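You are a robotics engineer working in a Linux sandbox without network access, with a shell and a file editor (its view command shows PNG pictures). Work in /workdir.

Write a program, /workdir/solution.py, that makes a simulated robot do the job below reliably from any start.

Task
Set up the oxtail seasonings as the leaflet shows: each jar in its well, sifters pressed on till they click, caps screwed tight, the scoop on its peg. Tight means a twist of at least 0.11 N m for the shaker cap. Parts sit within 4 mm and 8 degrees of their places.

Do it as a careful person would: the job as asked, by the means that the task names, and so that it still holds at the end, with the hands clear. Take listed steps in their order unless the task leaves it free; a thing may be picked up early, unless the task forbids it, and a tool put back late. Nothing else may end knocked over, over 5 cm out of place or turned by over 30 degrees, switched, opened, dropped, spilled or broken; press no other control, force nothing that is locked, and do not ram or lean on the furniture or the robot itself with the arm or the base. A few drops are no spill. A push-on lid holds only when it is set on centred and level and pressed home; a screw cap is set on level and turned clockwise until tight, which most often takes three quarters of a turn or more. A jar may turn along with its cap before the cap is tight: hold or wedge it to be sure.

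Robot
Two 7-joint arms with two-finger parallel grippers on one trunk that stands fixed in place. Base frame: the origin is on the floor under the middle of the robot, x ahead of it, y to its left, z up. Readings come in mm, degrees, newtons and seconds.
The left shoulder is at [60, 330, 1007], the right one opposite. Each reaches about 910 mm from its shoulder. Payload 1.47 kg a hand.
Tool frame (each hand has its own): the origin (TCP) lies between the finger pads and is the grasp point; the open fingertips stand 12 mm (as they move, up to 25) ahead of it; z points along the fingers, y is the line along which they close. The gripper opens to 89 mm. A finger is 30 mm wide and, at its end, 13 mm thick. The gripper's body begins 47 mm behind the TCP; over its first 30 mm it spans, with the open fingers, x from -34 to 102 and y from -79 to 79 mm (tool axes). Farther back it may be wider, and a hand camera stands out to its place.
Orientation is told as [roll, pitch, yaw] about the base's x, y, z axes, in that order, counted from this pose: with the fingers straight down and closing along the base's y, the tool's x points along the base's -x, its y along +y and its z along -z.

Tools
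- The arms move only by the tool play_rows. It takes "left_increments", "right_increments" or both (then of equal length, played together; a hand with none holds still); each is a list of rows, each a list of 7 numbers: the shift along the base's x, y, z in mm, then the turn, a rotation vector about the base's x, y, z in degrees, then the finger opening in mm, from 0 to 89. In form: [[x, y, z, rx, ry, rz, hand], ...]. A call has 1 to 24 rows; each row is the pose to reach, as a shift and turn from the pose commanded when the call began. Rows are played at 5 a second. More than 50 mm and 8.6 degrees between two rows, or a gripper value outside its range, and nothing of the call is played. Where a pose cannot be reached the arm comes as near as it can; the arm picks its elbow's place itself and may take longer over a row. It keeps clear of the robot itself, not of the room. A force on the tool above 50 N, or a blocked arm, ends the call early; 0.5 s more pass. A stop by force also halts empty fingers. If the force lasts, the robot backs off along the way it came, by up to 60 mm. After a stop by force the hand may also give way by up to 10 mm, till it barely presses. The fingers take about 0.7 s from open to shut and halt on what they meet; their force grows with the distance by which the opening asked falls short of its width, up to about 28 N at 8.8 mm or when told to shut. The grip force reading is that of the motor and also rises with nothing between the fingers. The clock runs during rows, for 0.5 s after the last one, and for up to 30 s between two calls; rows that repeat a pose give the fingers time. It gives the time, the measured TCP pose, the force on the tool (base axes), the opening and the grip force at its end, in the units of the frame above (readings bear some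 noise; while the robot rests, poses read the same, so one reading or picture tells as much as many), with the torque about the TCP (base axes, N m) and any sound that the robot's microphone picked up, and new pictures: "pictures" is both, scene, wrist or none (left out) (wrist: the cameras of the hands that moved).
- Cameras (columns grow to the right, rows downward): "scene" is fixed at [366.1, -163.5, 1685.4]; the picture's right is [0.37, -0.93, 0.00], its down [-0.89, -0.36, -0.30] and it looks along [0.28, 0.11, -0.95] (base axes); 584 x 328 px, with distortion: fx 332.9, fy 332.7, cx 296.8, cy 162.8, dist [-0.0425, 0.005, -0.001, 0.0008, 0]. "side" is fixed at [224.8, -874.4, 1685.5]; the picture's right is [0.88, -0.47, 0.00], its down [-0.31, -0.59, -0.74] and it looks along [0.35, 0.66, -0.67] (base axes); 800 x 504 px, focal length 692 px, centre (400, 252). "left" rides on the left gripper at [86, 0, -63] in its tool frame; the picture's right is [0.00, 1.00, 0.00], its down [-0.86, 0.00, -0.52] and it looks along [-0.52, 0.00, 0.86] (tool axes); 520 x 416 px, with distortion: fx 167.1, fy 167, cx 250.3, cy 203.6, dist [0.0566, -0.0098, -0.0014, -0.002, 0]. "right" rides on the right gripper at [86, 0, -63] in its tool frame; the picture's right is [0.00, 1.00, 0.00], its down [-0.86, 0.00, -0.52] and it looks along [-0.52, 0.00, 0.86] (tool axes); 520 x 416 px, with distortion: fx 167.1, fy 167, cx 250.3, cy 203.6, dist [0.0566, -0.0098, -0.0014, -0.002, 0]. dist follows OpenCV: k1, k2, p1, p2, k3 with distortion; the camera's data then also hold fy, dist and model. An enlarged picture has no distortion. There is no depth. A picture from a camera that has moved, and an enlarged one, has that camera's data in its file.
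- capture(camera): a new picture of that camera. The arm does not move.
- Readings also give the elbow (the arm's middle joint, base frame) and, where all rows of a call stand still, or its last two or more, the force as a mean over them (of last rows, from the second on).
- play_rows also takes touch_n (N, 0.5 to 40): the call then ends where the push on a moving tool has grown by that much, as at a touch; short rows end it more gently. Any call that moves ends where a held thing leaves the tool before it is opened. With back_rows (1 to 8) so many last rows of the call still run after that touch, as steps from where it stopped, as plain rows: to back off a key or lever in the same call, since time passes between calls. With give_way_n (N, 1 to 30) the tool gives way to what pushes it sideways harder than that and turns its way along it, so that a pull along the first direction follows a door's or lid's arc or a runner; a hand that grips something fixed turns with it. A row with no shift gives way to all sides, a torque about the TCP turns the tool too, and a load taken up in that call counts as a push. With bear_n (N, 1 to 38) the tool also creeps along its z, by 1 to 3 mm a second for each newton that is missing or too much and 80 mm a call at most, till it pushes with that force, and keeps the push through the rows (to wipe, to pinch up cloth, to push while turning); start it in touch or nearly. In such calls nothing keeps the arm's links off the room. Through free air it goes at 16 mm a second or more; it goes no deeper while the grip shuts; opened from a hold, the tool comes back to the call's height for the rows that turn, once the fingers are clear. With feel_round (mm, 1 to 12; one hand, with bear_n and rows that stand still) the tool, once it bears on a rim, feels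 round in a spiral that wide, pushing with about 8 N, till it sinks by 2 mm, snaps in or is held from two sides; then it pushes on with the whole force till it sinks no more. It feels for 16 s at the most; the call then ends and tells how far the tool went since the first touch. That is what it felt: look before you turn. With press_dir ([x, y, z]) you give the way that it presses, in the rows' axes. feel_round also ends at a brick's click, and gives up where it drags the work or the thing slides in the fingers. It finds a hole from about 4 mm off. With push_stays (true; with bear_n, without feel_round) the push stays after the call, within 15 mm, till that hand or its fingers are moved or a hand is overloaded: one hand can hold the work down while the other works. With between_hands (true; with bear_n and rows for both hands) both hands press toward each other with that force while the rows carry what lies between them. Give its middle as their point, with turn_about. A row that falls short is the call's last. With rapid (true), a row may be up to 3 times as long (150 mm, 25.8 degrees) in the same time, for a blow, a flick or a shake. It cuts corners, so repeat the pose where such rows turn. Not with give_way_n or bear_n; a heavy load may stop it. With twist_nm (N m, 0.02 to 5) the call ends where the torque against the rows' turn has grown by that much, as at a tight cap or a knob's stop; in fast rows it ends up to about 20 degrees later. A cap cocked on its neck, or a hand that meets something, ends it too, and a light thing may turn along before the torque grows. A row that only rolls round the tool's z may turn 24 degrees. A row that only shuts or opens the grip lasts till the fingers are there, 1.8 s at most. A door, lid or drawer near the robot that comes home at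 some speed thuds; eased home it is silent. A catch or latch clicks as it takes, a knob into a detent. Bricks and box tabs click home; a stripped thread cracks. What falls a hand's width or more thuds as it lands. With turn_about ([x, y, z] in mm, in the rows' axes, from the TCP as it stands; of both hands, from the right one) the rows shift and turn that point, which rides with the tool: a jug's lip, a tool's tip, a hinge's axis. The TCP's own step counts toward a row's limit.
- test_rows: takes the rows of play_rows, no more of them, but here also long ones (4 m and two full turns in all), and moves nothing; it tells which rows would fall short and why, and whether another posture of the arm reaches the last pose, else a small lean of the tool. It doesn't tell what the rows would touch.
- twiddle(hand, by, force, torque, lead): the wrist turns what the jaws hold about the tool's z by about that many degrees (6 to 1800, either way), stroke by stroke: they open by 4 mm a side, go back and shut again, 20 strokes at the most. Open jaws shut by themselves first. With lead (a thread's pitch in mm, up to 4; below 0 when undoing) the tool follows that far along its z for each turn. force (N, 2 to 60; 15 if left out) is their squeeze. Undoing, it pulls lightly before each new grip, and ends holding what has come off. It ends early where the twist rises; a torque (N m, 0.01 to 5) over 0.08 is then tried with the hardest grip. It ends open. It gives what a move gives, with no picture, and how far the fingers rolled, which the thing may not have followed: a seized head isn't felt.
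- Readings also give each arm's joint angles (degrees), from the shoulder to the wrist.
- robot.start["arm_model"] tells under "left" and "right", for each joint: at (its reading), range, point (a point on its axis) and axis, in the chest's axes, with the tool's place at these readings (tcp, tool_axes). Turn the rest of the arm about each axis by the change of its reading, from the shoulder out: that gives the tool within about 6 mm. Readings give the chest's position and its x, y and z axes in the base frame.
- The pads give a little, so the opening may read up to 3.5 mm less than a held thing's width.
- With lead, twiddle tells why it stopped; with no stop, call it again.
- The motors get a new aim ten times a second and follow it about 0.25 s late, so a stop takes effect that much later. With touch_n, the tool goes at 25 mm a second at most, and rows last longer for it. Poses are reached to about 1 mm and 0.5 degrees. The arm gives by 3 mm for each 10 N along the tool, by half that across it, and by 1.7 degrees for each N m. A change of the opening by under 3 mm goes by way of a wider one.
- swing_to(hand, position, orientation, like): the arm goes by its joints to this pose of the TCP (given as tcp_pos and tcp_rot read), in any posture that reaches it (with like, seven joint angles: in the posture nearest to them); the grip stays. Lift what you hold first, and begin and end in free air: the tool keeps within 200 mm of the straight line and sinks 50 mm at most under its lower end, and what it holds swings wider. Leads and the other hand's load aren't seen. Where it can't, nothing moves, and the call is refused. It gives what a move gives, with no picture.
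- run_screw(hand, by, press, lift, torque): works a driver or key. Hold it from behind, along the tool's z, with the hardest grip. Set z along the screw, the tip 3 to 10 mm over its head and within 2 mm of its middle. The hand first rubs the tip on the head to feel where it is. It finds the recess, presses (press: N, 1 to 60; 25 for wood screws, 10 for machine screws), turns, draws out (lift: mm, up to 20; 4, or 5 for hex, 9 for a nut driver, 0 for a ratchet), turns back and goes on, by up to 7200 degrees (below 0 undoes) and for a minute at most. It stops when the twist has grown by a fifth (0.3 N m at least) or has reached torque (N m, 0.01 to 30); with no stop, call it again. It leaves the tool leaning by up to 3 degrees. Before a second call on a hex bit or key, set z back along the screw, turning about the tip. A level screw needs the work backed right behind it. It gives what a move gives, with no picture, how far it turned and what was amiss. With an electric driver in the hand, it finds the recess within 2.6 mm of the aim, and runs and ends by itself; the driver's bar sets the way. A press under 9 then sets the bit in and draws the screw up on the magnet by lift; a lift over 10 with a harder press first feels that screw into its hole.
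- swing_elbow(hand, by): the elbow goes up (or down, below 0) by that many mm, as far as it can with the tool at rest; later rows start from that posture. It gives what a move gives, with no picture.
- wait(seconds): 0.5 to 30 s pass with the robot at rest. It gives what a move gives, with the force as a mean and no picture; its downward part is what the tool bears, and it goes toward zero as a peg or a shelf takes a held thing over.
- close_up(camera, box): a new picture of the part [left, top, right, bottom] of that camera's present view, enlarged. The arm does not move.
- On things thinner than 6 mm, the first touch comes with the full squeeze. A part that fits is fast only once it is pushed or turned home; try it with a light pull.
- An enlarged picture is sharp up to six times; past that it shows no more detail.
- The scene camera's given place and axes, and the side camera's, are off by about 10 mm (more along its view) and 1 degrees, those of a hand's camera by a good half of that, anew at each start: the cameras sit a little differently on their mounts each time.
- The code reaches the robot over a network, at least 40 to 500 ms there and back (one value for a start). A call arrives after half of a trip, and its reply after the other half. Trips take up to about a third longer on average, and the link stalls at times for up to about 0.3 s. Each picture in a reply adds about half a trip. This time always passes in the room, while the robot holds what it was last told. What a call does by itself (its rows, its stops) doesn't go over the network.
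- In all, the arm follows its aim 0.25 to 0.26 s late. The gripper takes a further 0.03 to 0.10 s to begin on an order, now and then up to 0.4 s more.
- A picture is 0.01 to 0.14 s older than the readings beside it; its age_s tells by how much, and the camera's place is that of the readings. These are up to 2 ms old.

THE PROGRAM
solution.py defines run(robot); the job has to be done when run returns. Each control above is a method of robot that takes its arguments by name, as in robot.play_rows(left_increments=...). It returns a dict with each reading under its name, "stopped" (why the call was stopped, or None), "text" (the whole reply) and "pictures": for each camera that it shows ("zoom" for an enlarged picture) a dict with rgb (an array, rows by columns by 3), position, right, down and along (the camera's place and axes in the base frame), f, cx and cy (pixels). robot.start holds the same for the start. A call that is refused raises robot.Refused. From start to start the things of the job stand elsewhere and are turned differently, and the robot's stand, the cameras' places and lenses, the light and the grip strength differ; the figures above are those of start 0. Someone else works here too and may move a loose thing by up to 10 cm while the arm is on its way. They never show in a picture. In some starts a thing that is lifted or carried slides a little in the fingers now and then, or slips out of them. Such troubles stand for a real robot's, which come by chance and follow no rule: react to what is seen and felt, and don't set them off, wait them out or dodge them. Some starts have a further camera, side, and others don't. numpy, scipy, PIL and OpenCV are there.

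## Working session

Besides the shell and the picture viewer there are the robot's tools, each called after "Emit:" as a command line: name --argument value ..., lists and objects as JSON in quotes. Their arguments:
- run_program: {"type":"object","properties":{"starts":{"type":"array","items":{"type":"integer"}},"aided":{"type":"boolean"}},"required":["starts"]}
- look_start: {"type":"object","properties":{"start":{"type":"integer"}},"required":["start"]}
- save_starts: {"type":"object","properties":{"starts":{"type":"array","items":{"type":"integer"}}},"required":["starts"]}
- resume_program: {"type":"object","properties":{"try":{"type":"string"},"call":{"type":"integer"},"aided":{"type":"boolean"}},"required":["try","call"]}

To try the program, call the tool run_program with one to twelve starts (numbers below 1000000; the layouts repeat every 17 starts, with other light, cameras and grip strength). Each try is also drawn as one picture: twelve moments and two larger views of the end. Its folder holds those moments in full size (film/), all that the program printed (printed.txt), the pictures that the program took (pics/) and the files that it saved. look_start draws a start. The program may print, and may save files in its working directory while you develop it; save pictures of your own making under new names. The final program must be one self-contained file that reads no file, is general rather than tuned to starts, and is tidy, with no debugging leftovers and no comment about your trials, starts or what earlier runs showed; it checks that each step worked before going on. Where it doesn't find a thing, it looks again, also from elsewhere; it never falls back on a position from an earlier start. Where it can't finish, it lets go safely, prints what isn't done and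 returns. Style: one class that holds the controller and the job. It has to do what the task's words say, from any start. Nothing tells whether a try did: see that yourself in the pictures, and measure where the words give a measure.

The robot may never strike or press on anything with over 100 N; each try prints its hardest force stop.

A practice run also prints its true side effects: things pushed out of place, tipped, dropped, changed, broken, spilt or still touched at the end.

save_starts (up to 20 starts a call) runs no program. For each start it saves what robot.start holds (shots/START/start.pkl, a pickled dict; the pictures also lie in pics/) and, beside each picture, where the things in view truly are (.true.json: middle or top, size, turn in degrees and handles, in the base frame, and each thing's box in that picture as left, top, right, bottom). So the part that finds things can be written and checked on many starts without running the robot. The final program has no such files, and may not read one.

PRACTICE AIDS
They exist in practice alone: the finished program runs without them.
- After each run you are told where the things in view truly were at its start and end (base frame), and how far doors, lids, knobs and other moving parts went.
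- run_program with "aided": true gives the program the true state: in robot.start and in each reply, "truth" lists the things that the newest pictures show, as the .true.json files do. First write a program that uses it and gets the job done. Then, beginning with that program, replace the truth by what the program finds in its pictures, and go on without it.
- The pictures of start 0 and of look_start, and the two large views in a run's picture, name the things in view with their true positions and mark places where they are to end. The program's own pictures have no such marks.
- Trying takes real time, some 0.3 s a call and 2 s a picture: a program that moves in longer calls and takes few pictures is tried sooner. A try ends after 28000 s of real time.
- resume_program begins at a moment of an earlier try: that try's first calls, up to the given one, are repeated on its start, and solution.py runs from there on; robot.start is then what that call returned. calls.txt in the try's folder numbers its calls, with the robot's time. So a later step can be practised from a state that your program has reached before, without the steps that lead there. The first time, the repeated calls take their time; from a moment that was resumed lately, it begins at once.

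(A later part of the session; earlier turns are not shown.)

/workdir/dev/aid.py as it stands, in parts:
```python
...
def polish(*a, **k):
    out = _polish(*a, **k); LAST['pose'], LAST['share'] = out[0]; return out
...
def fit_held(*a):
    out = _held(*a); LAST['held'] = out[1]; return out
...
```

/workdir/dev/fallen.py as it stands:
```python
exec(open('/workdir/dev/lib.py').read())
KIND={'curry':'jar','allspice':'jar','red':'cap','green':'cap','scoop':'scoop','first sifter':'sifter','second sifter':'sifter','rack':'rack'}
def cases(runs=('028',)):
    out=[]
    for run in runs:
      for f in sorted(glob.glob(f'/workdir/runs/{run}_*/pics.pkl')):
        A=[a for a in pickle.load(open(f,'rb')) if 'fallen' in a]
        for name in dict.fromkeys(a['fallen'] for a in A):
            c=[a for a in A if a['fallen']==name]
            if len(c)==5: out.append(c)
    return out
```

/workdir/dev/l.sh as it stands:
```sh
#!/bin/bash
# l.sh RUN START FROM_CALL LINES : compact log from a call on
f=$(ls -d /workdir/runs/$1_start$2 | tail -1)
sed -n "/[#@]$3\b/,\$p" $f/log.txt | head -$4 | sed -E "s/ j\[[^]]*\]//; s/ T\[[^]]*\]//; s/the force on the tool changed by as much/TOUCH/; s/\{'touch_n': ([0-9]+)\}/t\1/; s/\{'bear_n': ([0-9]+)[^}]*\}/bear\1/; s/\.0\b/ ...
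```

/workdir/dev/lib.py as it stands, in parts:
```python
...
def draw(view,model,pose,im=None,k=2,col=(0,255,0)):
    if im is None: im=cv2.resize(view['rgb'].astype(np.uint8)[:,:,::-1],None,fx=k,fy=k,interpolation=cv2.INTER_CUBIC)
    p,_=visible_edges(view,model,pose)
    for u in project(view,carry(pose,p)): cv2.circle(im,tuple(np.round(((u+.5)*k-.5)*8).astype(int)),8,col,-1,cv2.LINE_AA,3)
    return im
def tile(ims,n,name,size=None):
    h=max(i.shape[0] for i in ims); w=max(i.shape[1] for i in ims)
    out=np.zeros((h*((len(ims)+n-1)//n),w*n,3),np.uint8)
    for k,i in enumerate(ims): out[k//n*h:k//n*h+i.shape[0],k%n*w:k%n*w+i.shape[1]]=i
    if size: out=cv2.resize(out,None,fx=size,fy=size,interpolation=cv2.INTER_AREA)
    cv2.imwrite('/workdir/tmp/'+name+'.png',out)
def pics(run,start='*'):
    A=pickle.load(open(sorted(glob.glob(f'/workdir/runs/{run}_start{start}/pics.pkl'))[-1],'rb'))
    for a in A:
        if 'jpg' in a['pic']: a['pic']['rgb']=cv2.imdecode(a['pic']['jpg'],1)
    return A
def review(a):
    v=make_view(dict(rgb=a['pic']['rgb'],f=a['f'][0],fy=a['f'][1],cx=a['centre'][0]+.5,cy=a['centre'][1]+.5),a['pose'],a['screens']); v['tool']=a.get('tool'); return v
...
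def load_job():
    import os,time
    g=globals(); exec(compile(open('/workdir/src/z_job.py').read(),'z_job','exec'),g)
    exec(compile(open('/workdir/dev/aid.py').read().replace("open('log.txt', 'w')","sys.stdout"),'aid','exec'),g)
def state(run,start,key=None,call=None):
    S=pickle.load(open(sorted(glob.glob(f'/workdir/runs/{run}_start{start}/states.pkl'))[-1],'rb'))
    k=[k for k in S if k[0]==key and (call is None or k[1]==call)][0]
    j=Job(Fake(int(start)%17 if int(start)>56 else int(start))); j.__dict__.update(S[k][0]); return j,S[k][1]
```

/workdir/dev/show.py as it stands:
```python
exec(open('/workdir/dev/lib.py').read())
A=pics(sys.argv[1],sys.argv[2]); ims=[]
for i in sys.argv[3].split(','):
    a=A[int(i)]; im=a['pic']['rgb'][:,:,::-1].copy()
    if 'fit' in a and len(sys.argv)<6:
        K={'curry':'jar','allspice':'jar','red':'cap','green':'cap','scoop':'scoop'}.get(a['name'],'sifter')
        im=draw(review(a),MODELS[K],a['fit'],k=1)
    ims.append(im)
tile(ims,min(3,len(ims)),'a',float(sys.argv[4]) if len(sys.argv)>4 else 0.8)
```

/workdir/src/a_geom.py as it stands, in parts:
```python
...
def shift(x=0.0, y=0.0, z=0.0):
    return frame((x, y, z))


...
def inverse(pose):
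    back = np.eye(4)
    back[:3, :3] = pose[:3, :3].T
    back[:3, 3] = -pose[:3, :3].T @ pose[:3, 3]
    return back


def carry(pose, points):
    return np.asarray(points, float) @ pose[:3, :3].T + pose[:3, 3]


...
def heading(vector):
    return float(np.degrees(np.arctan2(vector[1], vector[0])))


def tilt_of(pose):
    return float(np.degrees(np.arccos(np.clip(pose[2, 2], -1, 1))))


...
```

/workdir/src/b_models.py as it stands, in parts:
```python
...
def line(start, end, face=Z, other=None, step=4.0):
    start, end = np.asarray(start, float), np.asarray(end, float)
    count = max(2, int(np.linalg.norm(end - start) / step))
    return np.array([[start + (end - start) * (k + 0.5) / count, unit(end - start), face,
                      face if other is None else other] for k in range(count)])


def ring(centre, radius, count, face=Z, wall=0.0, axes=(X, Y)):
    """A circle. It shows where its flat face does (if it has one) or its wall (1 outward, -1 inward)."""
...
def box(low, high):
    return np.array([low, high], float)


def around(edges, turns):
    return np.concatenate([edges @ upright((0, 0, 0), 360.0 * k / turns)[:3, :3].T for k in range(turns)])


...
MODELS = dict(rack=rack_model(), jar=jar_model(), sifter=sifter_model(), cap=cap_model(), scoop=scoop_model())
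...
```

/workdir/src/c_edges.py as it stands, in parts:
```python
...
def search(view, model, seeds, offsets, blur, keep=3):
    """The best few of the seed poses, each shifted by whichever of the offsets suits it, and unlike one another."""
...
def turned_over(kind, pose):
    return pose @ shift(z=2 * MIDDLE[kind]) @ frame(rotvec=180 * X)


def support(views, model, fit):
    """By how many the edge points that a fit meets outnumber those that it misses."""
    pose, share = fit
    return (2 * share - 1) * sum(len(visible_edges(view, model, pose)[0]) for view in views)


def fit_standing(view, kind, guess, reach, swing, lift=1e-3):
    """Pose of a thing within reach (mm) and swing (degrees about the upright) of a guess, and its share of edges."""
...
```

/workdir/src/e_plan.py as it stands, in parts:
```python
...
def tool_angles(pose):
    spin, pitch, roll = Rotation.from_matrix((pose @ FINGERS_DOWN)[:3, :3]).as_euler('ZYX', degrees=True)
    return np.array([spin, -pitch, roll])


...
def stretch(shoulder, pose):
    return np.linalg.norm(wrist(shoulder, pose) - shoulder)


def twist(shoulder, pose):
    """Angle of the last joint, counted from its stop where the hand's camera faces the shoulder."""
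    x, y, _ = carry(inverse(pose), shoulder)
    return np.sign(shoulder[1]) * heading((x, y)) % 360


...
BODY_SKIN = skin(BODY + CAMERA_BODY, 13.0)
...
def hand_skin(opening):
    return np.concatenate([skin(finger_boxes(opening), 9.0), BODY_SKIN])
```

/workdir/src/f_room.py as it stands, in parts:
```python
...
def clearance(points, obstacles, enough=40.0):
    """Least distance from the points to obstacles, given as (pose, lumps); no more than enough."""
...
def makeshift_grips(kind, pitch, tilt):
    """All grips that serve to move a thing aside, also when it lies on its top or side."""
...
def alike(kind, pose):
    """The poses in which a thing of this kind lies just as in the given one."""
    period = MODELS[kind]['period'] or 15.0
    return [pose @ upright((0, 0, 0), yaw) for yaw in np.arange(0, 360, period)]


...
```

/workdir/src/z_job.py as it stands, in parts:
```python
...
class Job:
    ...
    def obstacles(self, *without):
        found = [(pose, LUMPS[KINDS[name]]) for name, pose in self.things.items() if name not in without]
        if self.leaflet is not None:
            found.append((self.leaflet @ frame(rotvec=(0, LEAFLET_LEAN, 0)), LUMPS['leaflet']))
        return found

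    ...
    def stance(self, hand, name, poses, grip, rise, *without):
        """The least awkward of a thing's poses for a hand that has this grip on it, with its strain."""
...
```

```bash
cd /workdir; dev/l.sh 033 135 76 40; grep -n "fallen\|>inspect\|>survey" runs/033_start135/log.txt | cut -c1-160
```

```text
>put allspice @76
>take allspice left [113,-25,0] [0,0,68] @76
  . 158s #78 l n15  at[773.4,158.1,892.4] a[113,-25,0] e[1,-1.4,-0.9,0.2] F[0.1,0,-0.1] w61.8 
  p24 examine left allspice 0.65 moved [-0.4,-1,0]  
  . 161s #80 l n4 t4 at[765.8,165,864.6] a[117,-25,0] e[-1.6,0.8,0.8,0.2] F[0.1,0.4,0.3] w61.8 
  p25 examine left allspice 0.72 moved [0.2,0.2,0]  
>grasp allspice left [0,0,68] [780,141,740] @81
  . 164s #82 l n5 t4 at[776.6,149.5,826.4] a[115,-25,0] e[0.6,0.7,0.7,0.2] F[0.4,0.1,-0.2] w61.8 
  . 166s #83 l n4 t4 at[778.7,142,810.5] a[114,-25,0] e[0,-0.9,-1.1,0.3] F[-0.1,0.1,0.2] w61.8 
  . 167s #84 l n3 t4 at[779.2,140.5,807.4] a[114,-25,0] e[-0.3,-0.6,-0.2,0.3] F[0,-0.1,0] w61.8 
  . 168s #85 l n3  at[779.2,140.5,807.3] a[114,-25,0] e[-0.2,-0.4,-0.2,0.2] F[0,-0.1,0.3] w46.1 
  . 170s #86 l n5  at[778.9,141.2,832.2] a[114,-25,0] e[-0.5,0.3,-0.3,0.2] F[-0.2,-0.2,-1.8] w46.1 
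>seat left [721,-83,747] @86
>hover left [721,-83,747] 32.5 @86
  ! 174s #88 l n19  at[744.5,12.8,949.1] a[152,-25,0] e[22.8,96.2,79.6,28.3] F[0,-0.9,0.4] w0.1 the held thing left the tool; the comman
  . 175s #89 l n5  at[743,13.7,988.9] a[152,-25,0] e[-1.5,0.9,-0.2,0.2] F[-0.1,-0.1,0.3] w0.1 
<hover False
<seat False
>survey @89
  . 180s #91 l n20  at[343.1,474.3,1059.8] a[65,-1,0] e[0.8,-0.1,-0.2,0.4] F[0.2,-0.2,0.9] w0.1 
  . 181s #92 l n3  at[321.7,498.5,1061.6] a[60,0,0] e[1.7,-1.5,1.6,0.4] F[-0.6,0.4,0.2] w0.1 
  ! swing left [-29.4,-33.1,-2.7,131.7,-1.7,81.3,-151.3] None
  p27 examine scene red 0.94 moved [2.4,-0.1,0]  
  p28 examine scene green 0.91 moved [1.2,1.8,0]  
  p29 examine scene first sifter 1.00 moved [1.5,-0.4,0]  
  p30 examine scene second sifter 1.00 moved [1.5,-1.9,0]  
  p31 examine scene scoop 0.85 moved [1.7,1.1,0]  
>inspect allspice . . @99
  . 194s #101 l n22  at[724.3,143.1,922.3] a[54,0,0] e[2,1.5,-1.3,0.1] F[0.2,0.1,-0.5] w88.7 
  . 199s #104 l n20  at[763,131,920.3] a[143,-10,0] e[-2.5,-2.1,0.8,0.3] F[0.3,0.1,-0.3] w88.7 
  . 204s #107 l n19  at[717.8,125.8,924.1] a[-126,0,0] e[0.3,0.2,0.5,0.2] F[-0.3,-0.3,-0.1] w88.7 
  p34 fallen jar 0.48 [819.9,110.9,765.3] tilt 94 
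>inspect allspice . . @108
  . 236s #110 l n20  at[729,172.7,924.4] a[123,0,0] e[-0.2,1.3,0.3,0.2] F[0.8,0.7,0.6] w88.7 
  . 239s #111 l n14  at[736.1,198,924.5] a[58,0,0] e[0.4,0.2,0.9,0.2] F[0.3,0,-0.2] w88.7 
  . 244s #114 l n20  at[779,192.9,918.7] a[148,-10,0] e[-0.5,0,-0.8,0.3] F[-0.3,-0.1,0.1] w88.7 
  . 249s #117 l n19  at[733.4,181.6,923] a[-122,0,0] e[1.1,0.1,-0.6,0.5] F[-0.1,0.1,0] w88.7 
  p37 fallen jar 0.46 [826.9,143.4,770.9] tilt 91 
  . 280s #120 l n20  at[631.3,50.1,977.4] a[136,-21,0] e[-0.2,0.3,0.5,0.6] F[-0.2,-0.8,-1.1] w88.7 
  . 281s #121 l n3  at[624.6,42.5,977.6] a[130,-22,0] e[-1.3,0,0.7,0.4] F[-0.1,-0.2,-0.2] w88.7 
24:>survey @47
76:>survey @89
85:>inspect allspice . . @99
89:  p34 fallen jar 0.48 [819.9,110.9,765.3] tilt 94 
90:>inspect allspice . . @108
95:  p37 fallen jar 0.46 [826.9,143.4,770.9] tilt 91 
98:>inspect allspice . . @122
102:  p41 fallen jar 0.20 [628.4,121.5,772.8] tilt 173 
103:>inspect allspice . . @131
108:  p44 fallen jar 0.30 [619.5,138.1,775.6] tilt 91 
110:>inspect allspice . . @144
114:  p48 fallen jar 0.96 [828.3,140.4,762.2] tilt 90 
```

```bash
cd /workdir; dev/l.sh 033 130 55 24; grep -n "fallen\|>survey\|>take\|examine left" runs/033_start130/log.txt | cut -c1-140 | head -70
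```

```text
>put curry @55
>take curry left [136,-5,-0] [0,0,68] @55
  . 143s #57 l n19  at[724.2,316.9,898.5] a[136,-5,0] e[-0.2,1.4,0.8,0.2] F[0,0,-0.9] w62.2 
  p20 examine left curry 0.81 moved [-0.9,-0.7,0]  
  . 146s #59 l n4 t4 at[722.2,314.9,869.9] a[136,-5,0] e[-0.3,-1,0.2,0.3] F[0.5,0.1,0.1] w62.2 
  p21 examine left curry 0.88 moved [0,0,0]  
>grasp curry left [0,0,68] [726,312,740] @60
  . 150s #61 l n5 t4 at[725.2,313,827] a[136,-5,0] e[0.1,-0.3,-0.8,0.4] F[-0.1,-0.3,-0.1] w62.2 
  . 152s #62 l n3 t4 at[726.7,312.1,812.5] a[136,-5,0] e[0.7,-0.3,0.1,0.3] F[-0.2,0.1,0] w62.2 
  . 154s #63 l n3 t4 at[726.5,311.9,807.6] a[136,-5,0] e[0.2,-0.2,-0.3,0.3] F[0.1,0.2,-0.2] w62.2 
  . 156s #64 l n3  at[726.5,311.8,807.9] a[136,-5,0] e[0.1,-0.2,0.1,0.2] F[-0.1,-0.2,0.2] w46.1 
  . 158s #65 l n5  at[726.7,312.1,832.7] a[136,-5,0] e[0.3,0.1,-0.1,0.2] F[-0.3,-0.1,-1.4] w46.1 
>seat left [722,104,748] @65
>hover left [722,104,748] 32.5 @65
  ! 162s #67 l n12  at[721.1,100.9,870.5] a[179,-5,0] e[-0.9,-3.1,0.4,0.8] F[1.2,-2.4,0.7] w0.2 the held thing left the tool; the comman
  . 164s #68 l n5  at[720.6,100.7,909.7] a[179,-5,0] e[-0.5,-0.2,-0.8,0.2] F[0,0.1,0.4] w0.2 
<hover False
<seat False
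>survey @68
  . 169s #70 l n20  at[398.8,419.6,1058.9] a[84,-1,0] e[-1.3,-0.6,-1.1,0.2] F[-0.5,0.2,-2] w0.2 
  . 171s #71 l n6  at[319.5,499.4,1059.7] a[60,0,0] e[-0.5,-0.6,-0.3,0.3] F[-0.4,0.2,-0.5] w0.2 
  p23 examine scene red 0.96 moved [3.1,-0.3,0]  
  p24 examine scene green 0.82 moved [1.2,1.4,0]  
  p25 examine scene first sifter 0.89 moved [1.4,-0.4,0]  
24:>survey @47
33:>take curry left [136.0,-5.0,-0.0] [0.0,0.0,68.0] @55
35:  p20 examine left curry 0.81 moved [-0.9,-0.7,0.0]  
37:  p21 examine left curry 0.88 moved [0.0,0.0,0.0]  
50:>survey @68
62:  p30 fallen jar 0.47 [720.3,151.6,803.8] tilt 88 
68:  p33 fallen jar 0.50 [720.9,113.5,795.5] tilt 0 
74:  p36 fallen jar 0.72 [555.7,42.7,789.9] tilt 0 
80:  p40 fallen jar 0.48 [725.4,116.4,812.1] tilt 180 
86:  p43 fallen jar 0.29 [725.4,13.8,772.4] tilt 171 
92:  p47 fallen jar 0.44 [722.5,151.2,811.9] tilt 171 
98:  p50 fallen jar 0.41 [718.8,14.7,785.1] tilt 85 
108:  p54 fallen jar 0.43 [723.3,152.9,813.9] tilt 91 
115:  p57 fallen jar 0.11 [928.7,-366.6,748.0] tilt 84 
121:  p61 fallen jar 0.48 [658.7,-431.5,755.6] tilt 88 
127:  p64 fallen jar 0.48 [655.9,-493.3,755.7] tilt 96 
134:  p68 fallen jar 0.54 [719.6,146.0,788.2] tilt 180 
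140:  p71 fallen jar 0.51 [721.0,113.2,795.9] tilt 0 
147:  p76 fallen jar 0.53 [721.5,155.1,806.2] tilt 83 
153:  p79 fallen jar 0.80 [720.8,124.8,799.0] tilt 85 
155:>take curry left [91.0,-5.0,0.0] [-14.0,0.0,50.5] @250
158:  p80 examine left curry 0.89 moved [0.2,0.1,0.0]  REJECTED
160:>survey @254
171:  p89 fallen jar 0.46 [720.2,151.2,803.1] tilt 87 
177:  p92 fallen jar 0.48 [717.3,116.3,815.8] tilt 84 
183:  p95 fallen jar 0.70 [555.5,42.7,788.1] tilt 0 
193:  p100 fallen jar 0.50 [721.9,154.6,806.2] tilt 84 
199:  p103 fallen jar 0.79 [720.7,124.8,798.9] tilt 85 
201:>take curry left [90.0,-5.0,1.0] [-14.0,0.0,50.5] @320
204:  p104 examine left curry 0.89 moved [0.5,0.4,0.0]  REJECTED
206:>survey @324
217:  p113 fallen jar 0.55 [720.4,155.0,804.7] tilt 84 
223:  p116 fallen jar 0.51 [720.9,113.3,795.7] tilt 0 
229:  p119 fallen jar 0.68 [555.5,42.7,789.4] tilt 0 
235:  p123 fallen jar 0.28 [722.5,13.0,776.7] tilt 180 
241:  p127 fallen jar 0.54 [721.4,154.5,805.3] tilt 85 
247:  p130 fallen jar 0.80 [720.9,124.9,799.3] tilt 85 
248:>take curry left [-89.0,55.0,-0.0] [0.0,0.0,68.0] @395
250:  p131 examine left curry 0.36 moved [-10.1,13.3,0.0]  REJECTED
252:>survey @398
265:  p140 fallen jar 0.50 [720.3,147.6,792.7] tilt 180 
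271:  p143 fallen jar 0.48 [720.9,113.2,795.5] tilt 0 
277:  p146 fallen jar 0.71 [555.4,42.6,788.9] tilt 0 
283:  p150 fallen jar 0.31 [729.9,12.5,778.0] tilt 180 
289:  p154 fallen jar 0.54 [720.4,155.3,805.8] tilt 82 
295:  p157 fallen jar 0.21 [728.9,75.1,820.7] tilt 180 
305:  p161 fallen jar 0.38 [723.1,152.6,813.3] tilt 90 
312:  p164 fallen jar 0.23 [885.5,-397.4,788.2] tilt 172 
319:  p168 fallen jar 0.42 [651.6,-430.7,757.7] tilt 92 
327:  p171 fallen jar 0.47 [654.4,-495.3,753.3] tilt 90 
334:  p175 fallen jar 0.54 [720.4,154.9,804.6] tilt 84 
340:  p178 fallen jar 0.54 [720.7,112.9,797.0] tilt 0 
346:  p182 fallen jar 0.58 [726.5,122.7,812.2] tilt 97 
352:  p185 fallen jar 0.31 [728.9,11.2,774.1] tilt 174 
358:  p189 fallen jar 0.50 [721.0,146.0,793.3] tilt 0 
364:  p192 fallen jar 0.39 [711.5,10.3,762.4] tilt 89 
374:  p196 fallen jar 0.38 [723.3,152.7,812.9] tilt 90 
381:  p199 fallen jar 0.11 [880.0,-396.9,791.7] tilt 171 
```

```bash
cd /workdir; python3 dev/show.py 033 130 77,78,79,80,33,40 0.7; cp tmp/a.png tmp/b.png; python3 dev/show.py 033 135 32,34,37,46,47,48 0.7; grep -h "LEFT\|left the tool" runs/0{27,29,31,33}_start*/log.txt | cut -c1-90; for d in runs/0{27,29,31,33}_start*; do awk -v d=$d '/^>take/{t=$2" "$3; getline; } /^>grasp/{g=1} /^>seat /{s=p} /at\[/{p=$2} /left the tool/{print d, t, "seat began", s, "lost", $2}' $d/log.txt; done
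```

```text
  ! 327s #140 r n16  at[779.1,-64.5,903.0] a[164,-35,0] e[61.5,-83.1,-2.0,12.7] F[-1.6,1.0
  ! 179s #88 l n19  at[578.0,270.3,872.0] a[143,-5,0] e[-143.5,204.2,2.0,36.7] F[-0.3,-1.2
  ! 572s #283 l n20  at[697.1,280.0,940.6] a[-150,5,-2] e[15.5,52.1,0.4,39.1] F[0.2,0.4,-0
  ! 690s #352 l n5  at[747.9,201.3,792.9] a[-71,5,0] e[0.1,0.1,-40.3,0.0] F[-0.1,0.5,0.7] 
  ! 569s #278 l n5  at[814.0,248.1,796.1] a[-148,-25,0] e[-0.2,0.7,-40.8,0.1] F[-1.1,0.2,-
  ! 592s #295 l n5  at[649.3,-26.2,807.9] a[-90,-3,6] e[-1.2,-0.3,-2.8,0.1] F[-0.5,-0.3,0.
  ! 220s #109 l n19  at[726.6,4.7,949.4] a[175,-25,0] e[4.6,88.6,78.9,5.0] F[-0.9,-1.8,-1.
  ! 162s #67 l n12  at[721.1,100.9,870.5] a[179,-5,0] e[-0.9,-3.1,0.4,0.8] F[1.2,-2.4,0.7]
  ! 676s #317 l n4  at[650.1,69.7,821.1] a[-90,-2,6] e[0.3,-0.8,-0.5,0.6] F[-0.2,0.2,0.2] 
  ! 174s #88 l n19  at[744.5,12.8,949.1] a[152,-25,0] e[22.8,96.2,79.6,28.3] F[0.0,-0.9,0.
runs/027_start104 second sifter seat began 324s lost 327s
runs/027_start106 allspice left seat began 176s lost 179s
runs/027_start106 scoop left seat began 568s lost 572s
runs/031_start115 scoop left seat began 552s lost 690s
runs/031_start117 scoop left seat began 432s lost 569s
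runs/031_start119 scoop left seat began 566s lost 592s
runs/033_start126 allspice left seat began 216s lost 220s
runs/033_start130 curry left seat began 158s lost 162s
runs/033_start133 scoop left seat began 611s lost 676s
runs/033_start135 allspice left seat began 170s lost 174s
```

View /workdir/tmp/b.png

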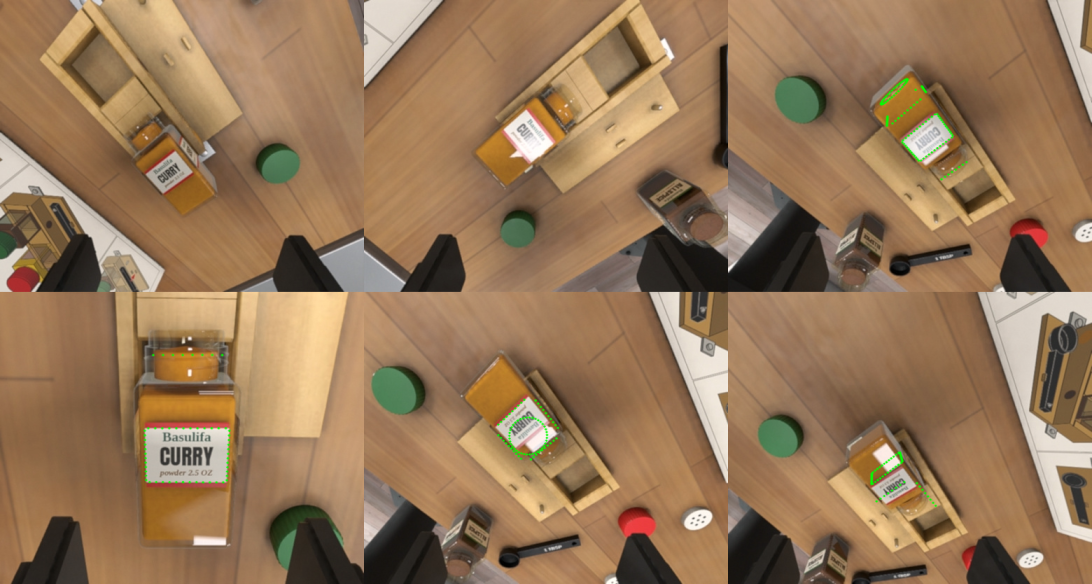

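View /workdir/tmp/a.png

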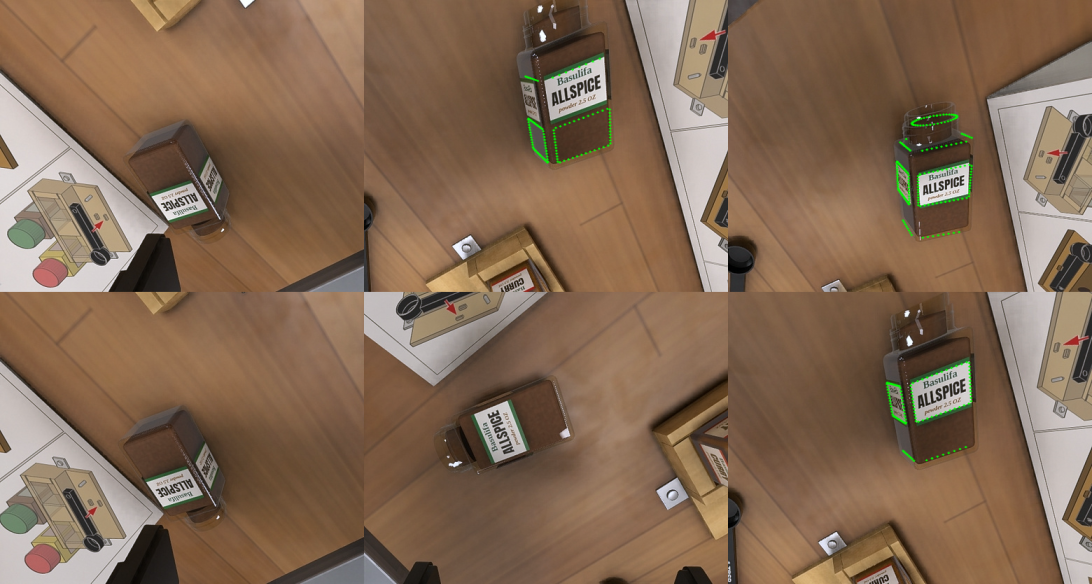

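```bash
cd /workdir; grep -n "fallen\|>survey\|>take\|examine left\|examine right\|held\|meetings\|>hand_over\|>hover\|>set_down\|>grasp\|<" runs/033_start126/log.txt | sed -n '/ p3[0-9] fallen/,/>take allspice.*@3[3-9]/p' | cut -c1-170 | head -70
```

```text
114:  p38 fallen jar 0.54 [747.5,155.9,785.5] tilt 90 
120:  p41 fallen jar 0.72 [743.6,142.7,763.7] tilt 93 
122:>take allspice left [83.0,-7.0,0.0] [14.0,0.0,50.5] @139
125:  p42 examine left allspice 0.51 moved [-0.2,-1.2,0.0]  
127:  p43 examine left allspice 0.48 moved [0.7,3.1,0.0]  REJECTED
128:<take False
129:>survey @145
141:  p52 fallen jar 0.59 [747.4,155.4,783.4] tilt 93 
147:  p55 fallen jar 0.81 [743.7,143.5,762.9] tilt 90 
149:>take allspice left [83.0,-5.0,0.0] [14.0,0.0,50.5] @173
152:  p56 examine left allspice 0.59 moved [0.2,0.6,0.0]  
153:<take False
155:>take allspice left [83.0,-10.0,0.0] [14.0,0.0,50.5] @177
157:  p57 examine left allspice 0.61 moved [-0.2,-0.3,0.0]  
159:  p58 examine left allspice 0.61 moved [0.2,0.4,0.0]  
160:>grasp allspice left [14,0,50] [750,194,763] @182
166:>hand_over left @187
167:  meetings 0 []
168:>hand_over left @187
169:  meetings 0 []
170:>set_down left @187
171:>hover left [580,80,759] 6.0 @187
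174:  p59 held True 0.63 [-5.0,-0.7,-5.4] 14 prior  now 
177:<hover False
178:>hover left [580,80,798] 6.0 @193
180:  p60 held True 0.83 [10.6,-0.1,-26.6] 27 prior  now 
187:>survey @202
200:  p69 fallen jar 0.94 [615.0,137.3,763.1] tilt 90 
202:>take allspice left [-120.0,0.0,0.0] [14.0,0.0,50.5] @221
204:  p70 examine left allspice 0.56 moved [-0.6,-0.1,0.0]  
206:  p71 examine left allspice 0.47 moved [0.0,-0.2,0.0]  REJECTED
207:<take False
208:>survey @226
220:  p80 fallen jar 0.94 [614.8,137.1,763.1] tilt 91 
222:>take allspice left [-120.0,1.0,-0.0] [14.0,0.0,50.5] @244
224:  p81 examine left allspice 0.55 moved [-0.3,-0.2,0.0]  
226:  p82 examine left allspice 0.47 moved [-0.7,0.7,0.0]  REJECTED
227:<take False
228:>survey @249
241:  p91 fallen jar 0.79 [613.9,136.6,763.8] tilt 86 
243:>take allspice left [60.0,-4.0,1.0] [14.0,0.0,50.5] @268
246:  p92 examine left allspice 0.65 moved [-0.9,-3.1,0.0]  
248:  p93 examine left allspice 0.61 moved [0.3,0.0,0.0]  
249:>grasp allspice left [14,0,50] [638,177,760] @274
255:>hand_over left @279
256:  meetings 59 [([0.2,-0.7,-0.7],[0.2,0.7,-0.7],281,191)]
263:>grasp allspice right [0,0,33] [578,-48,978] @288
267:<grasp False
274:>grasp allspice right [0,0,33] [563,-47,970] @300
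285:>hand_over right @311
286:  meetings 124 [([0.0,1.0,0.0],[0.0,-1.0,0.0],129,219)]
292:>grasp allspice left [0,0,68] [587,-43,949] @319
302:>set_down left @329
303:>hover left [580,100,740] 6.0 @329
306:  p97 held True 0.86 [-0.8,0.1,6.9] 1 prior  now 
314:  p98 examine left allspice 0.87 moved [0.9,1.0,0.0]  
315:>take allspice right [179.0,-10.0,0.0] [0.0,0.0,68.0] @340
```

```bash
cd /workdir; cat > tmp/t.py <<'EOF'
exec(open('/workdir/dev/lib.py').read()); load_job()
j,a=state('033','135','put_aside',153); P=j.things['allspice']
print(carry(P,50*Z),P[:3,2],j.leaflet[:3,3],heading(j.leaflet[:3,0]))
for pitch in (-50,-40,-30,-20,-10,0,20):
  for hand in ('left',):
    for cost,grip in makeshift_grips('jar',pitch,90):
        for pose in alike('jar',P):
            t=pose@grip
            if t[2,2]<-0.55:
                sh=j.shoulder[hand]; pts=carry(t,hand_skin(62))
                print(pitch,tool_angles(t),f'stretch {stretch(sh,t):.0f} twist {twist(sh,t):.0f} room',[round(clearance(pts,[o],20),1) for o in j.obstacles('allspice') if clearance(pts,[o],20)<20], round(carry(t,BODY_SKIN)[:,2].min()-740), j.stance(hand,'allspice',[pose],grip,25)[0])
EOF
python3 tmp/t.py
```

```text
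[828.21 139.88 762.18] [0.26 0.96 0.  ] [885.   -42.   739.52] -1.5000000000000002
-50 [-105.07   39.92   -0.28] stretch 742 twist 257 room [np.float64(-4.0)] -3 inf
-50 [-105.51  -50.08   -0.34] stretch 738 twist 282 room [np.float64(5.4), np.float64(16.2)] 45 inf
-50 [ 75.   -49.91   0.33] stretch 747 twist 77 room [np.float64(-1.2)] 45 inf
-40 [-105.     49.91   -0.33] stretch 753 twist 255 room [np.float64(-3.6)] -23 inf
-40 [-105.44  -40.08   -0.28] stretch 730 twist 279 room [np.float64(17.9)] 58 inf
-40 [ 74.93 -39.92   0.28] stretch 737 twist 79 room [np.float64(2.6)] 58 inf
-30 [-105.38  -30.08   -0.25] stretch 723 twist 277 room [np.float64(19.0)] 66 inf
-30 [ 74.87 -29.92   0.25] stretch 729 twist 81 room [np.float64(6.3)] 66 inf
-20 [-105.33  -20.08   -0.23] stretch 719 twist 274 room [np.float64(18.6)] 73 inf
-20 [ 74.82 -19.92   0.23] stretch 723 twist 83 room [np.float64(9.7)] 73 inf
-10 [-105.29  -10.08   -0.22] stretch 717 twist 272 room [np.float64(17.2)] 78 inf
-10 [74.78 -9.92  0.22] stretch 719 twist 86 room [np.float64(12.7)] 79 inf
0 [-105.26   -0.08   -0.22] stretch 717 twist 269 room [np.float64(15.2)] 83 inf
0 [74.74  0.08  0.22] stretch 717 twist 89 room [np.float64(15.2)] 83 inf
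20 [-105.18   19.92   -0.23] stretch 723 twist 263 room [np.float64(9.7)] 51 inf
20 [74.67 20.08  0.23] stretch 719 twist 94 room [np.float64(18.6)] 51 inf
```

```bash
cd /workdir; python3 dev/show.py 033 126 42,43,70,71,59,60 0.7
```

```text
(no output)
```

View /workdir/tmp/a.png

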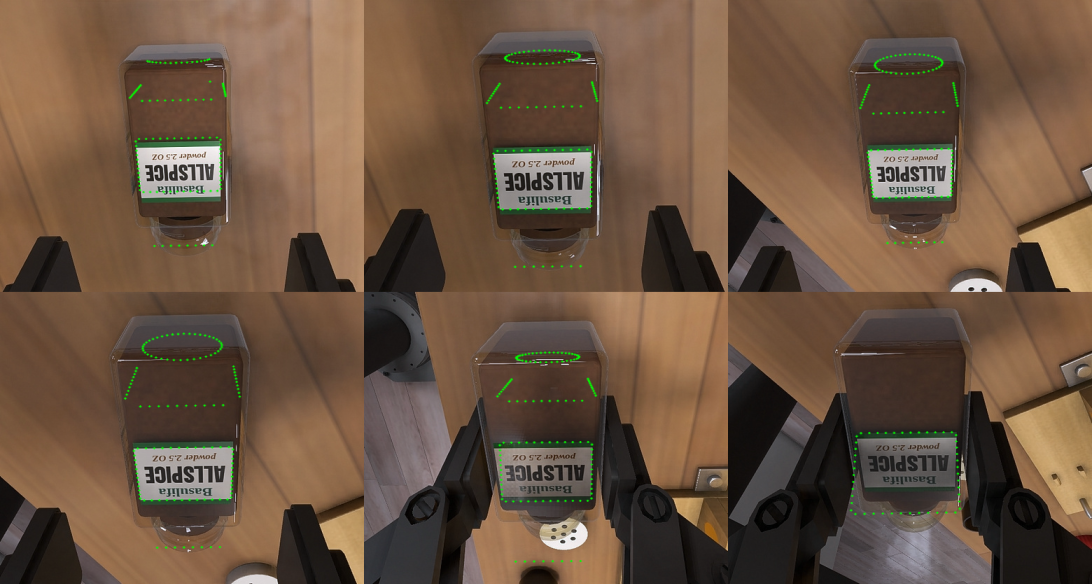

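```bash
cd /workdir; cat dev/ev_fallen.py; nproc; cat > tmp/jm.py <<'EOF'
def jar_variant(k):
    face = [line((23.3, -18.1, z), (23.3, 18.1, z), X, step=3) for z in (36.7, 61.9)]
    face += [line((23.3, y, 36.7), (23.3, y, 61.9), X, step=2) for y in (-18.1, 18.1)]
    if k==0:
        face += [line((21.0, -16, 6.5), (21.0, 16, 6.5), X), line((20.75, -16, 77.8), (20.75, 16, 77.8), step=3)]
        return dict(edges=np.concatenate([around(np.concatenate(face), 4), ring(92.3 * Z, 14.8, 40)]), solids=[box((-14, -14, 79), (14, 14, 91))], period=90.0)
    face += [line((21.0, -16, 6.5), (21.0, 16, 6.5), X, -Z), line((20.75, -16, 77.8), (20.75, 16, 77.8), Z, X, step=3)]
    if k>=2: face += [line((20.5, 20.5, 8), (20.5, 20.5, 34), X, Y)]
    return dict(edges=np.concatenate([around(np.concatenate(face), 4), ring(92.3 * Z, 14.8, 40, Z, 1 if k==3 else 0)]), solids=[box((-14, -14, 79), (14, 14, 91)), box((-19,-19,8),(19,19,76))], tubes=[((0,0),14.8,80,92)], period=90.0)
EOF
cat > tmp/t.py <<'EOF'
exec(open('/workdir/dev/lib.py').read()); exec(open('/workdir/tmp/jm.py').read())
ims=[]
for run,st,idx in (('033',126,(39,40,41)),('033',126,(67,68,69)),('033',130,(77,78,79)),('033',135,(46,47,48)),('033',126,(71,)),('033',130,(80,))):
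    A=pics(run,st); V=[review(A[i]) for i in idx]; P=A[idx[-1]]['fit']
    for k in range(4):
        m=jar_variant(k); s=''
        F=[polish(V,m,[q],(5,5,5,10,10,10))[0] for q in (P,turned_over('jar',P)@shift(z=2.4))]
        print(st,idx,k,*[f'{f[1]:.2f} {support(V,m,f):.0f} |' for f in F])
    f=max(F,key=lambda f:support(V,m,f)); ims.append(draw(V[-1],m,f[0],k=1))
tile(ims,3,'a',0.9)
EOF
python3 tmp/t.py
```

```text
exec(open('/workdir/dev/fallen.py').read())
import time
from multiprocessing import Pool
C=cases()
def one(i):
    c=C[i]; name=c[0]['fallen']; kind=KIND[name]; t=c[0]['true']; true=np.array(t['centre'],float); things={k:v for k,v in c[0]['things'].items() if k!=name}
    over=review(c[0]); eye=over['pose'][:3,3]
    def barred(points):
        mask=points[...,0]>890
        for k,p in things.items():
            if KIND[k]==kind: mask|=hidden(eye,eye+(points-eye)*1.6,p,bounds(LUMPS[kind],-2.0))
        return mask
    S=spot(over,name.split()[-1],740,barred); h=LOOKS[name.split()[-1]][2]
    onplane=eye+(true-eye)*(740+h-eye[2])/(true[2]-eye[2])
    d=[np.linalg.norm(p[:2,3]-onplane[:2]) for p in S]; k=int(np.argmin(d)) if S else -1
    if k<0 or d[k]>25: return f'{i} {name[-6:]} NOT SPOTTED {np.round(d)}',None
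    g=S[k][:3,3]+h*Z; ray=(eye-g)/(eye-g)[2]
    middles=(g+np.arange(4-h,116-h,4.0)[:,None,None]*ray+grid(4.0,8,8,0)).reshape(-1,3)
    views=[review(c[2]),review(c[4])] if len(sys.argv)<2 else [review(a) for a in c[2:]]
    for v in views: v['screens']=v['screens']+[(p,bounds(LUMPS[KIND[k]],-3.0)[:1]) for k,p in things.items() if KIND[k]=='jar']
    t0=time.time(); pose,share=fit_fallen(views,kind,middles,739.5)
    im=cv2.resize(draw(views[0],MODELS[kind],pose,k=1),(260,208),interpolation=cv2.INTER_AREA)
    return f"{i} {name[-6:]} rank {k} d{d[k]:.0f} share {share:.2f} off {np.round(carry(pose,MIDDLE[kind]*Z)-true,1)} tilt {tilt_of(pose):.0f}/{t['tilt']} hue {[has_hue(v,name.split()[-1],pose) for v in views]} {time.time()-t0:.0f}s",im
R=Pool(2).map(one,range(len(C)),1)
for r in R: print(r[0])
tile([r[1] for r in R if r[1] is not None],6,'a')
2
126 (39, 40, 41) 0 0.81 195 | 0.82 146 |
126 (39, 40, 41) 1 0.74 163 | 0.84 199 |
126 (39, 40, 41) 2 0.71 160 | 0.71 142 |
126 (39, 40, 41) 3 0.55 43 | 0.83 242 |
126 (67, 68, 69) 0 0.94 148 | 0.90 193 |
126 (67, 68, 69) 1 0.79 132 | 0.85 192 |
126 (67, 68, 69) 2 0.76 138 | 0.85 212 |
126 (67, 68, 69) 3 0.69 117 | 0.84 231 |
130 (77, 78, 79) 0 0.80 177 | 0.89 175 |
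130 (77, 78, 79) 1 0.70 138 | 0.80 180 |
130 (77, 78, 79) 2 0.67 131 | 0.79 199 |
130 (77, 78, 79) 3 0.63 102 | 0.75 192 |
135 (46, 47, 48) 0 0.96 260 | 0.82 221 |
135 (46, 47, 48) 1 0.85 249 | 0.72 169 |
135 (46, 47, 48) 2 0.85 281 | 0.68 153 |
135 (46, 47, 48) 3 0.85 313 | 0.67 157 |
126 (71,) 0 0.51 2 | 0.89 44 |
126 (71,) 1 0.50 -1 | 0.81 56 |
126 (71,) 2 0.48 -5 | 0.88 78 |
126 (71,) 3 0.48 -5 | 0.78 61 |
130 (80,) 0 0.89 44 | 0.57 13 |
130 (80,) 1 0.74 32 | 0.63 25 |
130 (80,) 2 0.74 39 | 0.61 25 |
130 (80,) 3 0.64 25 | 0.75 60 |
```

View /workdir/tmp/a.png

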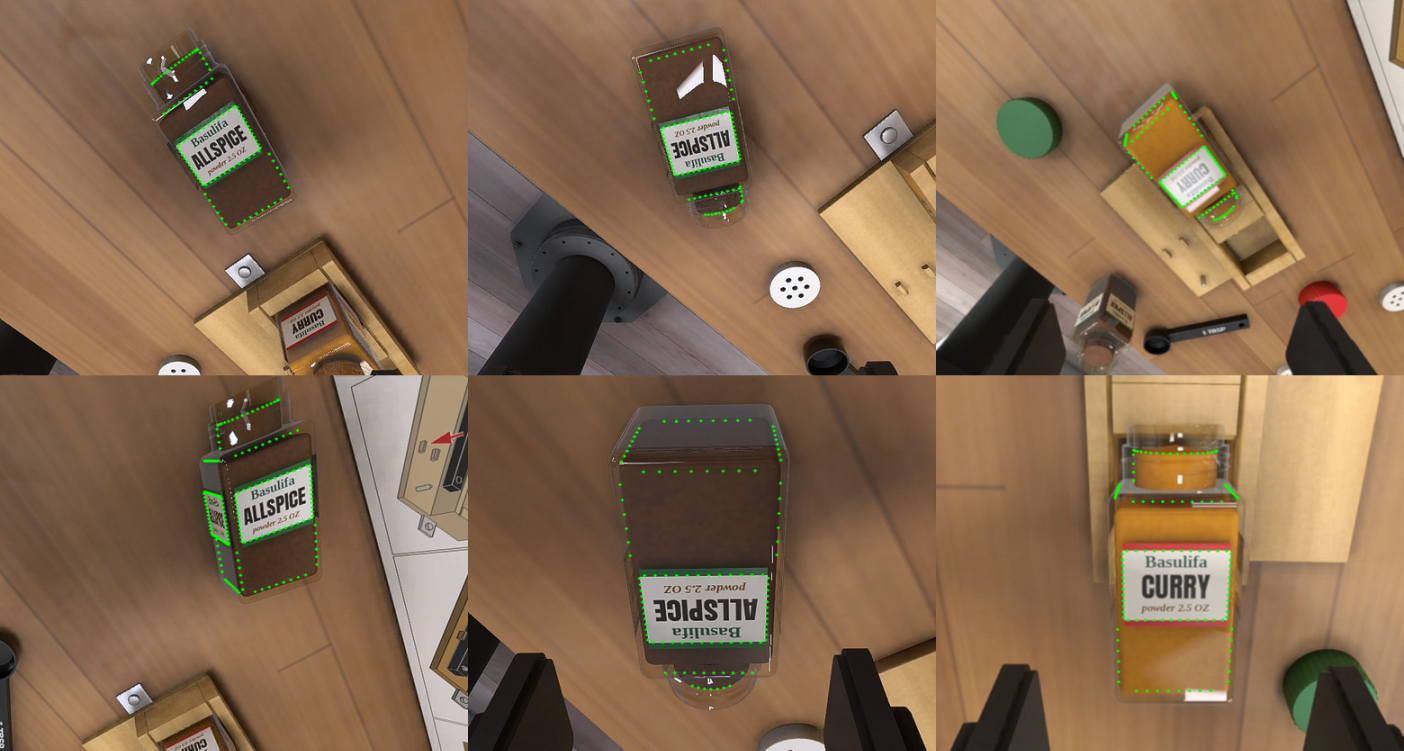

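```bash
cd /workdir; cat > tmp/t.py <<'EOF'
exec(open('/workdir/dev/lib.py').read()); exec(open('/workdir/tmp/jm.py').read())
from multiprocessing import Pool
import re
def one(d):
    out=[]
    run,st=re.search(r'(\d+)_start(\d+)',d).groups(); A=pics(run,st)
    for i,a in enumerate(A[:36]):
        if a.get('name') in ('curry','allspice') and 'guess' in a and tilt_of(a['guess'])<8:
            v=review(a); r=[]
            for k in (0,3):
                MODELS['jar']=jar_variant(k)
                if 'args' in a: r.append(fit_standing(v,'jar',a['guess'],*a['args']))
                else: r.append(fit_held(v,'jar',inverse(a['tool'])@a['guess']))
            kind=('scene' if a['camera']=='scene' else 'hand' if a['guess'][2,3]<744 else 'well') if 'args' in a else 'held'
            out.append((kind,st,i,a['name'],r[0][1],r[1][1],np.linalg.norm(carry(r[0][0],20*Z)-carry(r[1][0],20*Z))))
    return out
D=sorted(glob.glob('/workdir/runs/033_start*'))+sorted(glob.glob('/workdir/runs/031_start11*'))
R=sum(Pool(2).map(one,D,1),[])
for kind in ('scene','hand','held','well'):
  for nm in ('curry','allspice'):
    r=[x for x in R if x[0]==kind and x[3]==nm]; a=np.array([x[4:] for x in r])
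    print(kind,nm,len(r),'old',np.percentile(a[:,0],[0,10,50]),'new',np.percentile(a[:,1],[0,10,50]),'diff',np.percentile(a[:,2],[50,90,100]),[(x[1],x[2],round(x[4],2),round(x[5],2),round(x[6],1)) for x in r if x[5]<0.55 or x[6]>1.5][:6])
EOF
time timeout 560 python3 tmp/t.py
```

```text
scene curry 18 old [0.65 0.76 0.81] new [0.66 0.73 0.79] diff [0.02 0.13 0.38] []
scene allspice 19 old [0.68 0.75 0.82] new [0.67 0.72 0.76] diff [0.01 0.32 1.7 ] [('127', 19, np.float64(0.68), np.float64(0.7), np.float64(1.7))]
hand curry 36 old [0.52 0.77 0.85] new [0.47 0.72 0.83] diff [0.02 0.04 4.13] [('128', 21, np.float64(0.81), np.float64(0.48), np.float64(2.4)), ('117', 20, np.float64(0.56), np.float64(0.56), np.float64(4.1)), ('117', 21, np.float64(0.52), np.float64(0.47), np.float64(0.6))]
hand allspice 36 old [0.53 0.61 0.77] new [0.53 0.61 0.78] diff [0.01 0.03 2.38] [('129', 24, np.float64(0.52), np.float64(0.52), np.float64(0.0)), ('129', 32, np.float64(0.54), np.float64(0.6), np.float64(2.4))]
held curry 17 old [0.7  0.8  0.87] new [0.69 0.8  0.86] diff [0.07 0.17 0.61] []
held allspice 22 old [0.7  0.78 0.83] new [0.68 0.73 0.83] diff [0.09 0.38 4.65] [('133', 30, 0.81, 0.72, np.float64(4.7))]
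well curry 17 old [0.67 0.7  0.81] new [0.64 0.66 0.76] diff [0.02 0.03 0.07] []
well allspice 14 old [0.65 0.68 0.75] new [0.64 0.65 0.73] diff [0.01 0.04 0.09] []
real	4m22.384s
user	8m8.124s
sys	0m7.698s
```

```bash
cd /workdir; cat > tmp/t.py <<'EOF'
exec(open('/workdir/dev/lib.py').read()); exec(open('/workdir/tmp/jm.py').read())
ims=[]; MODELS['jar']=jar_variant(3)
for run,st,i in (('033',128,21),('031',117,20),('031',117,21),('033',129,24),('033',129,32),('033',133,30)):
    a=pics(run,st)[i]; v=review(a)
    if 'args' in a: p,s=fit_standing(v,'jar',a['guess'],*a['args'])
    else: p,s=fit_held(v,'jar',inverse(a['tool'])@a['guess']); p=a['tool']@p
    print(st,i,a.get('args'),a['guess'][:3,3],heading(a['guess'][:3,0]),p[:3,3],heading(p[:3,0]),s,a['fit'][:3,3],heading(a['fit'][:3,0]))
    ims.append(draw(v,MODELS['jar'],p,k=1))
tile(ims,3,'a',0.9)
EOF
python3 tmp/t.py
```

```text
128 21 (5, 3) [730.52 109.16 739.27] 121.89825322667944 [732.36 110.78 739.27] 122.38486161625735 0.48226950354609927 [730.76 109.06 739.27] 122.02116107731473
117 20 (14, 8) [573.12  58.54 739.88] 95.50848404879835 [572.78  64.02 739.88] 89.84209365659272 0.5594405594405595 [573.11  59.94 739.88] 88.36875776039587
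117 21 (5, 3) [573.11  59.94 739.88] 88.36875776039587 [572.75  60.47 739.88] 87.68617869551828 0.47183098591549294 [573.31  60.21 739.88] 85.64705979294392
129 24 (14, 8) [830.02 282.89 739.42] 168.29523745259226 [829.19 282.94 739.42] 170.65800589048442 0.525 [829.3  282.9  739.42] 170.44668796699432
129 32 (14, 8) [829.99 282.9  739.42] 168.33225074017224 [828.49 282.72 739.42] 173.70156742689807 0.6049382716049383 [830.83 283.18 739.42] 168.02204707502233
133 30 None [721.01  18.04 803.38] 90.37684907510784 [720.48  12.57 807.6 ] 90.88249302915604 0.7194244604316546 [720.35  15.72 804.1 ] 90.64634814125247
```

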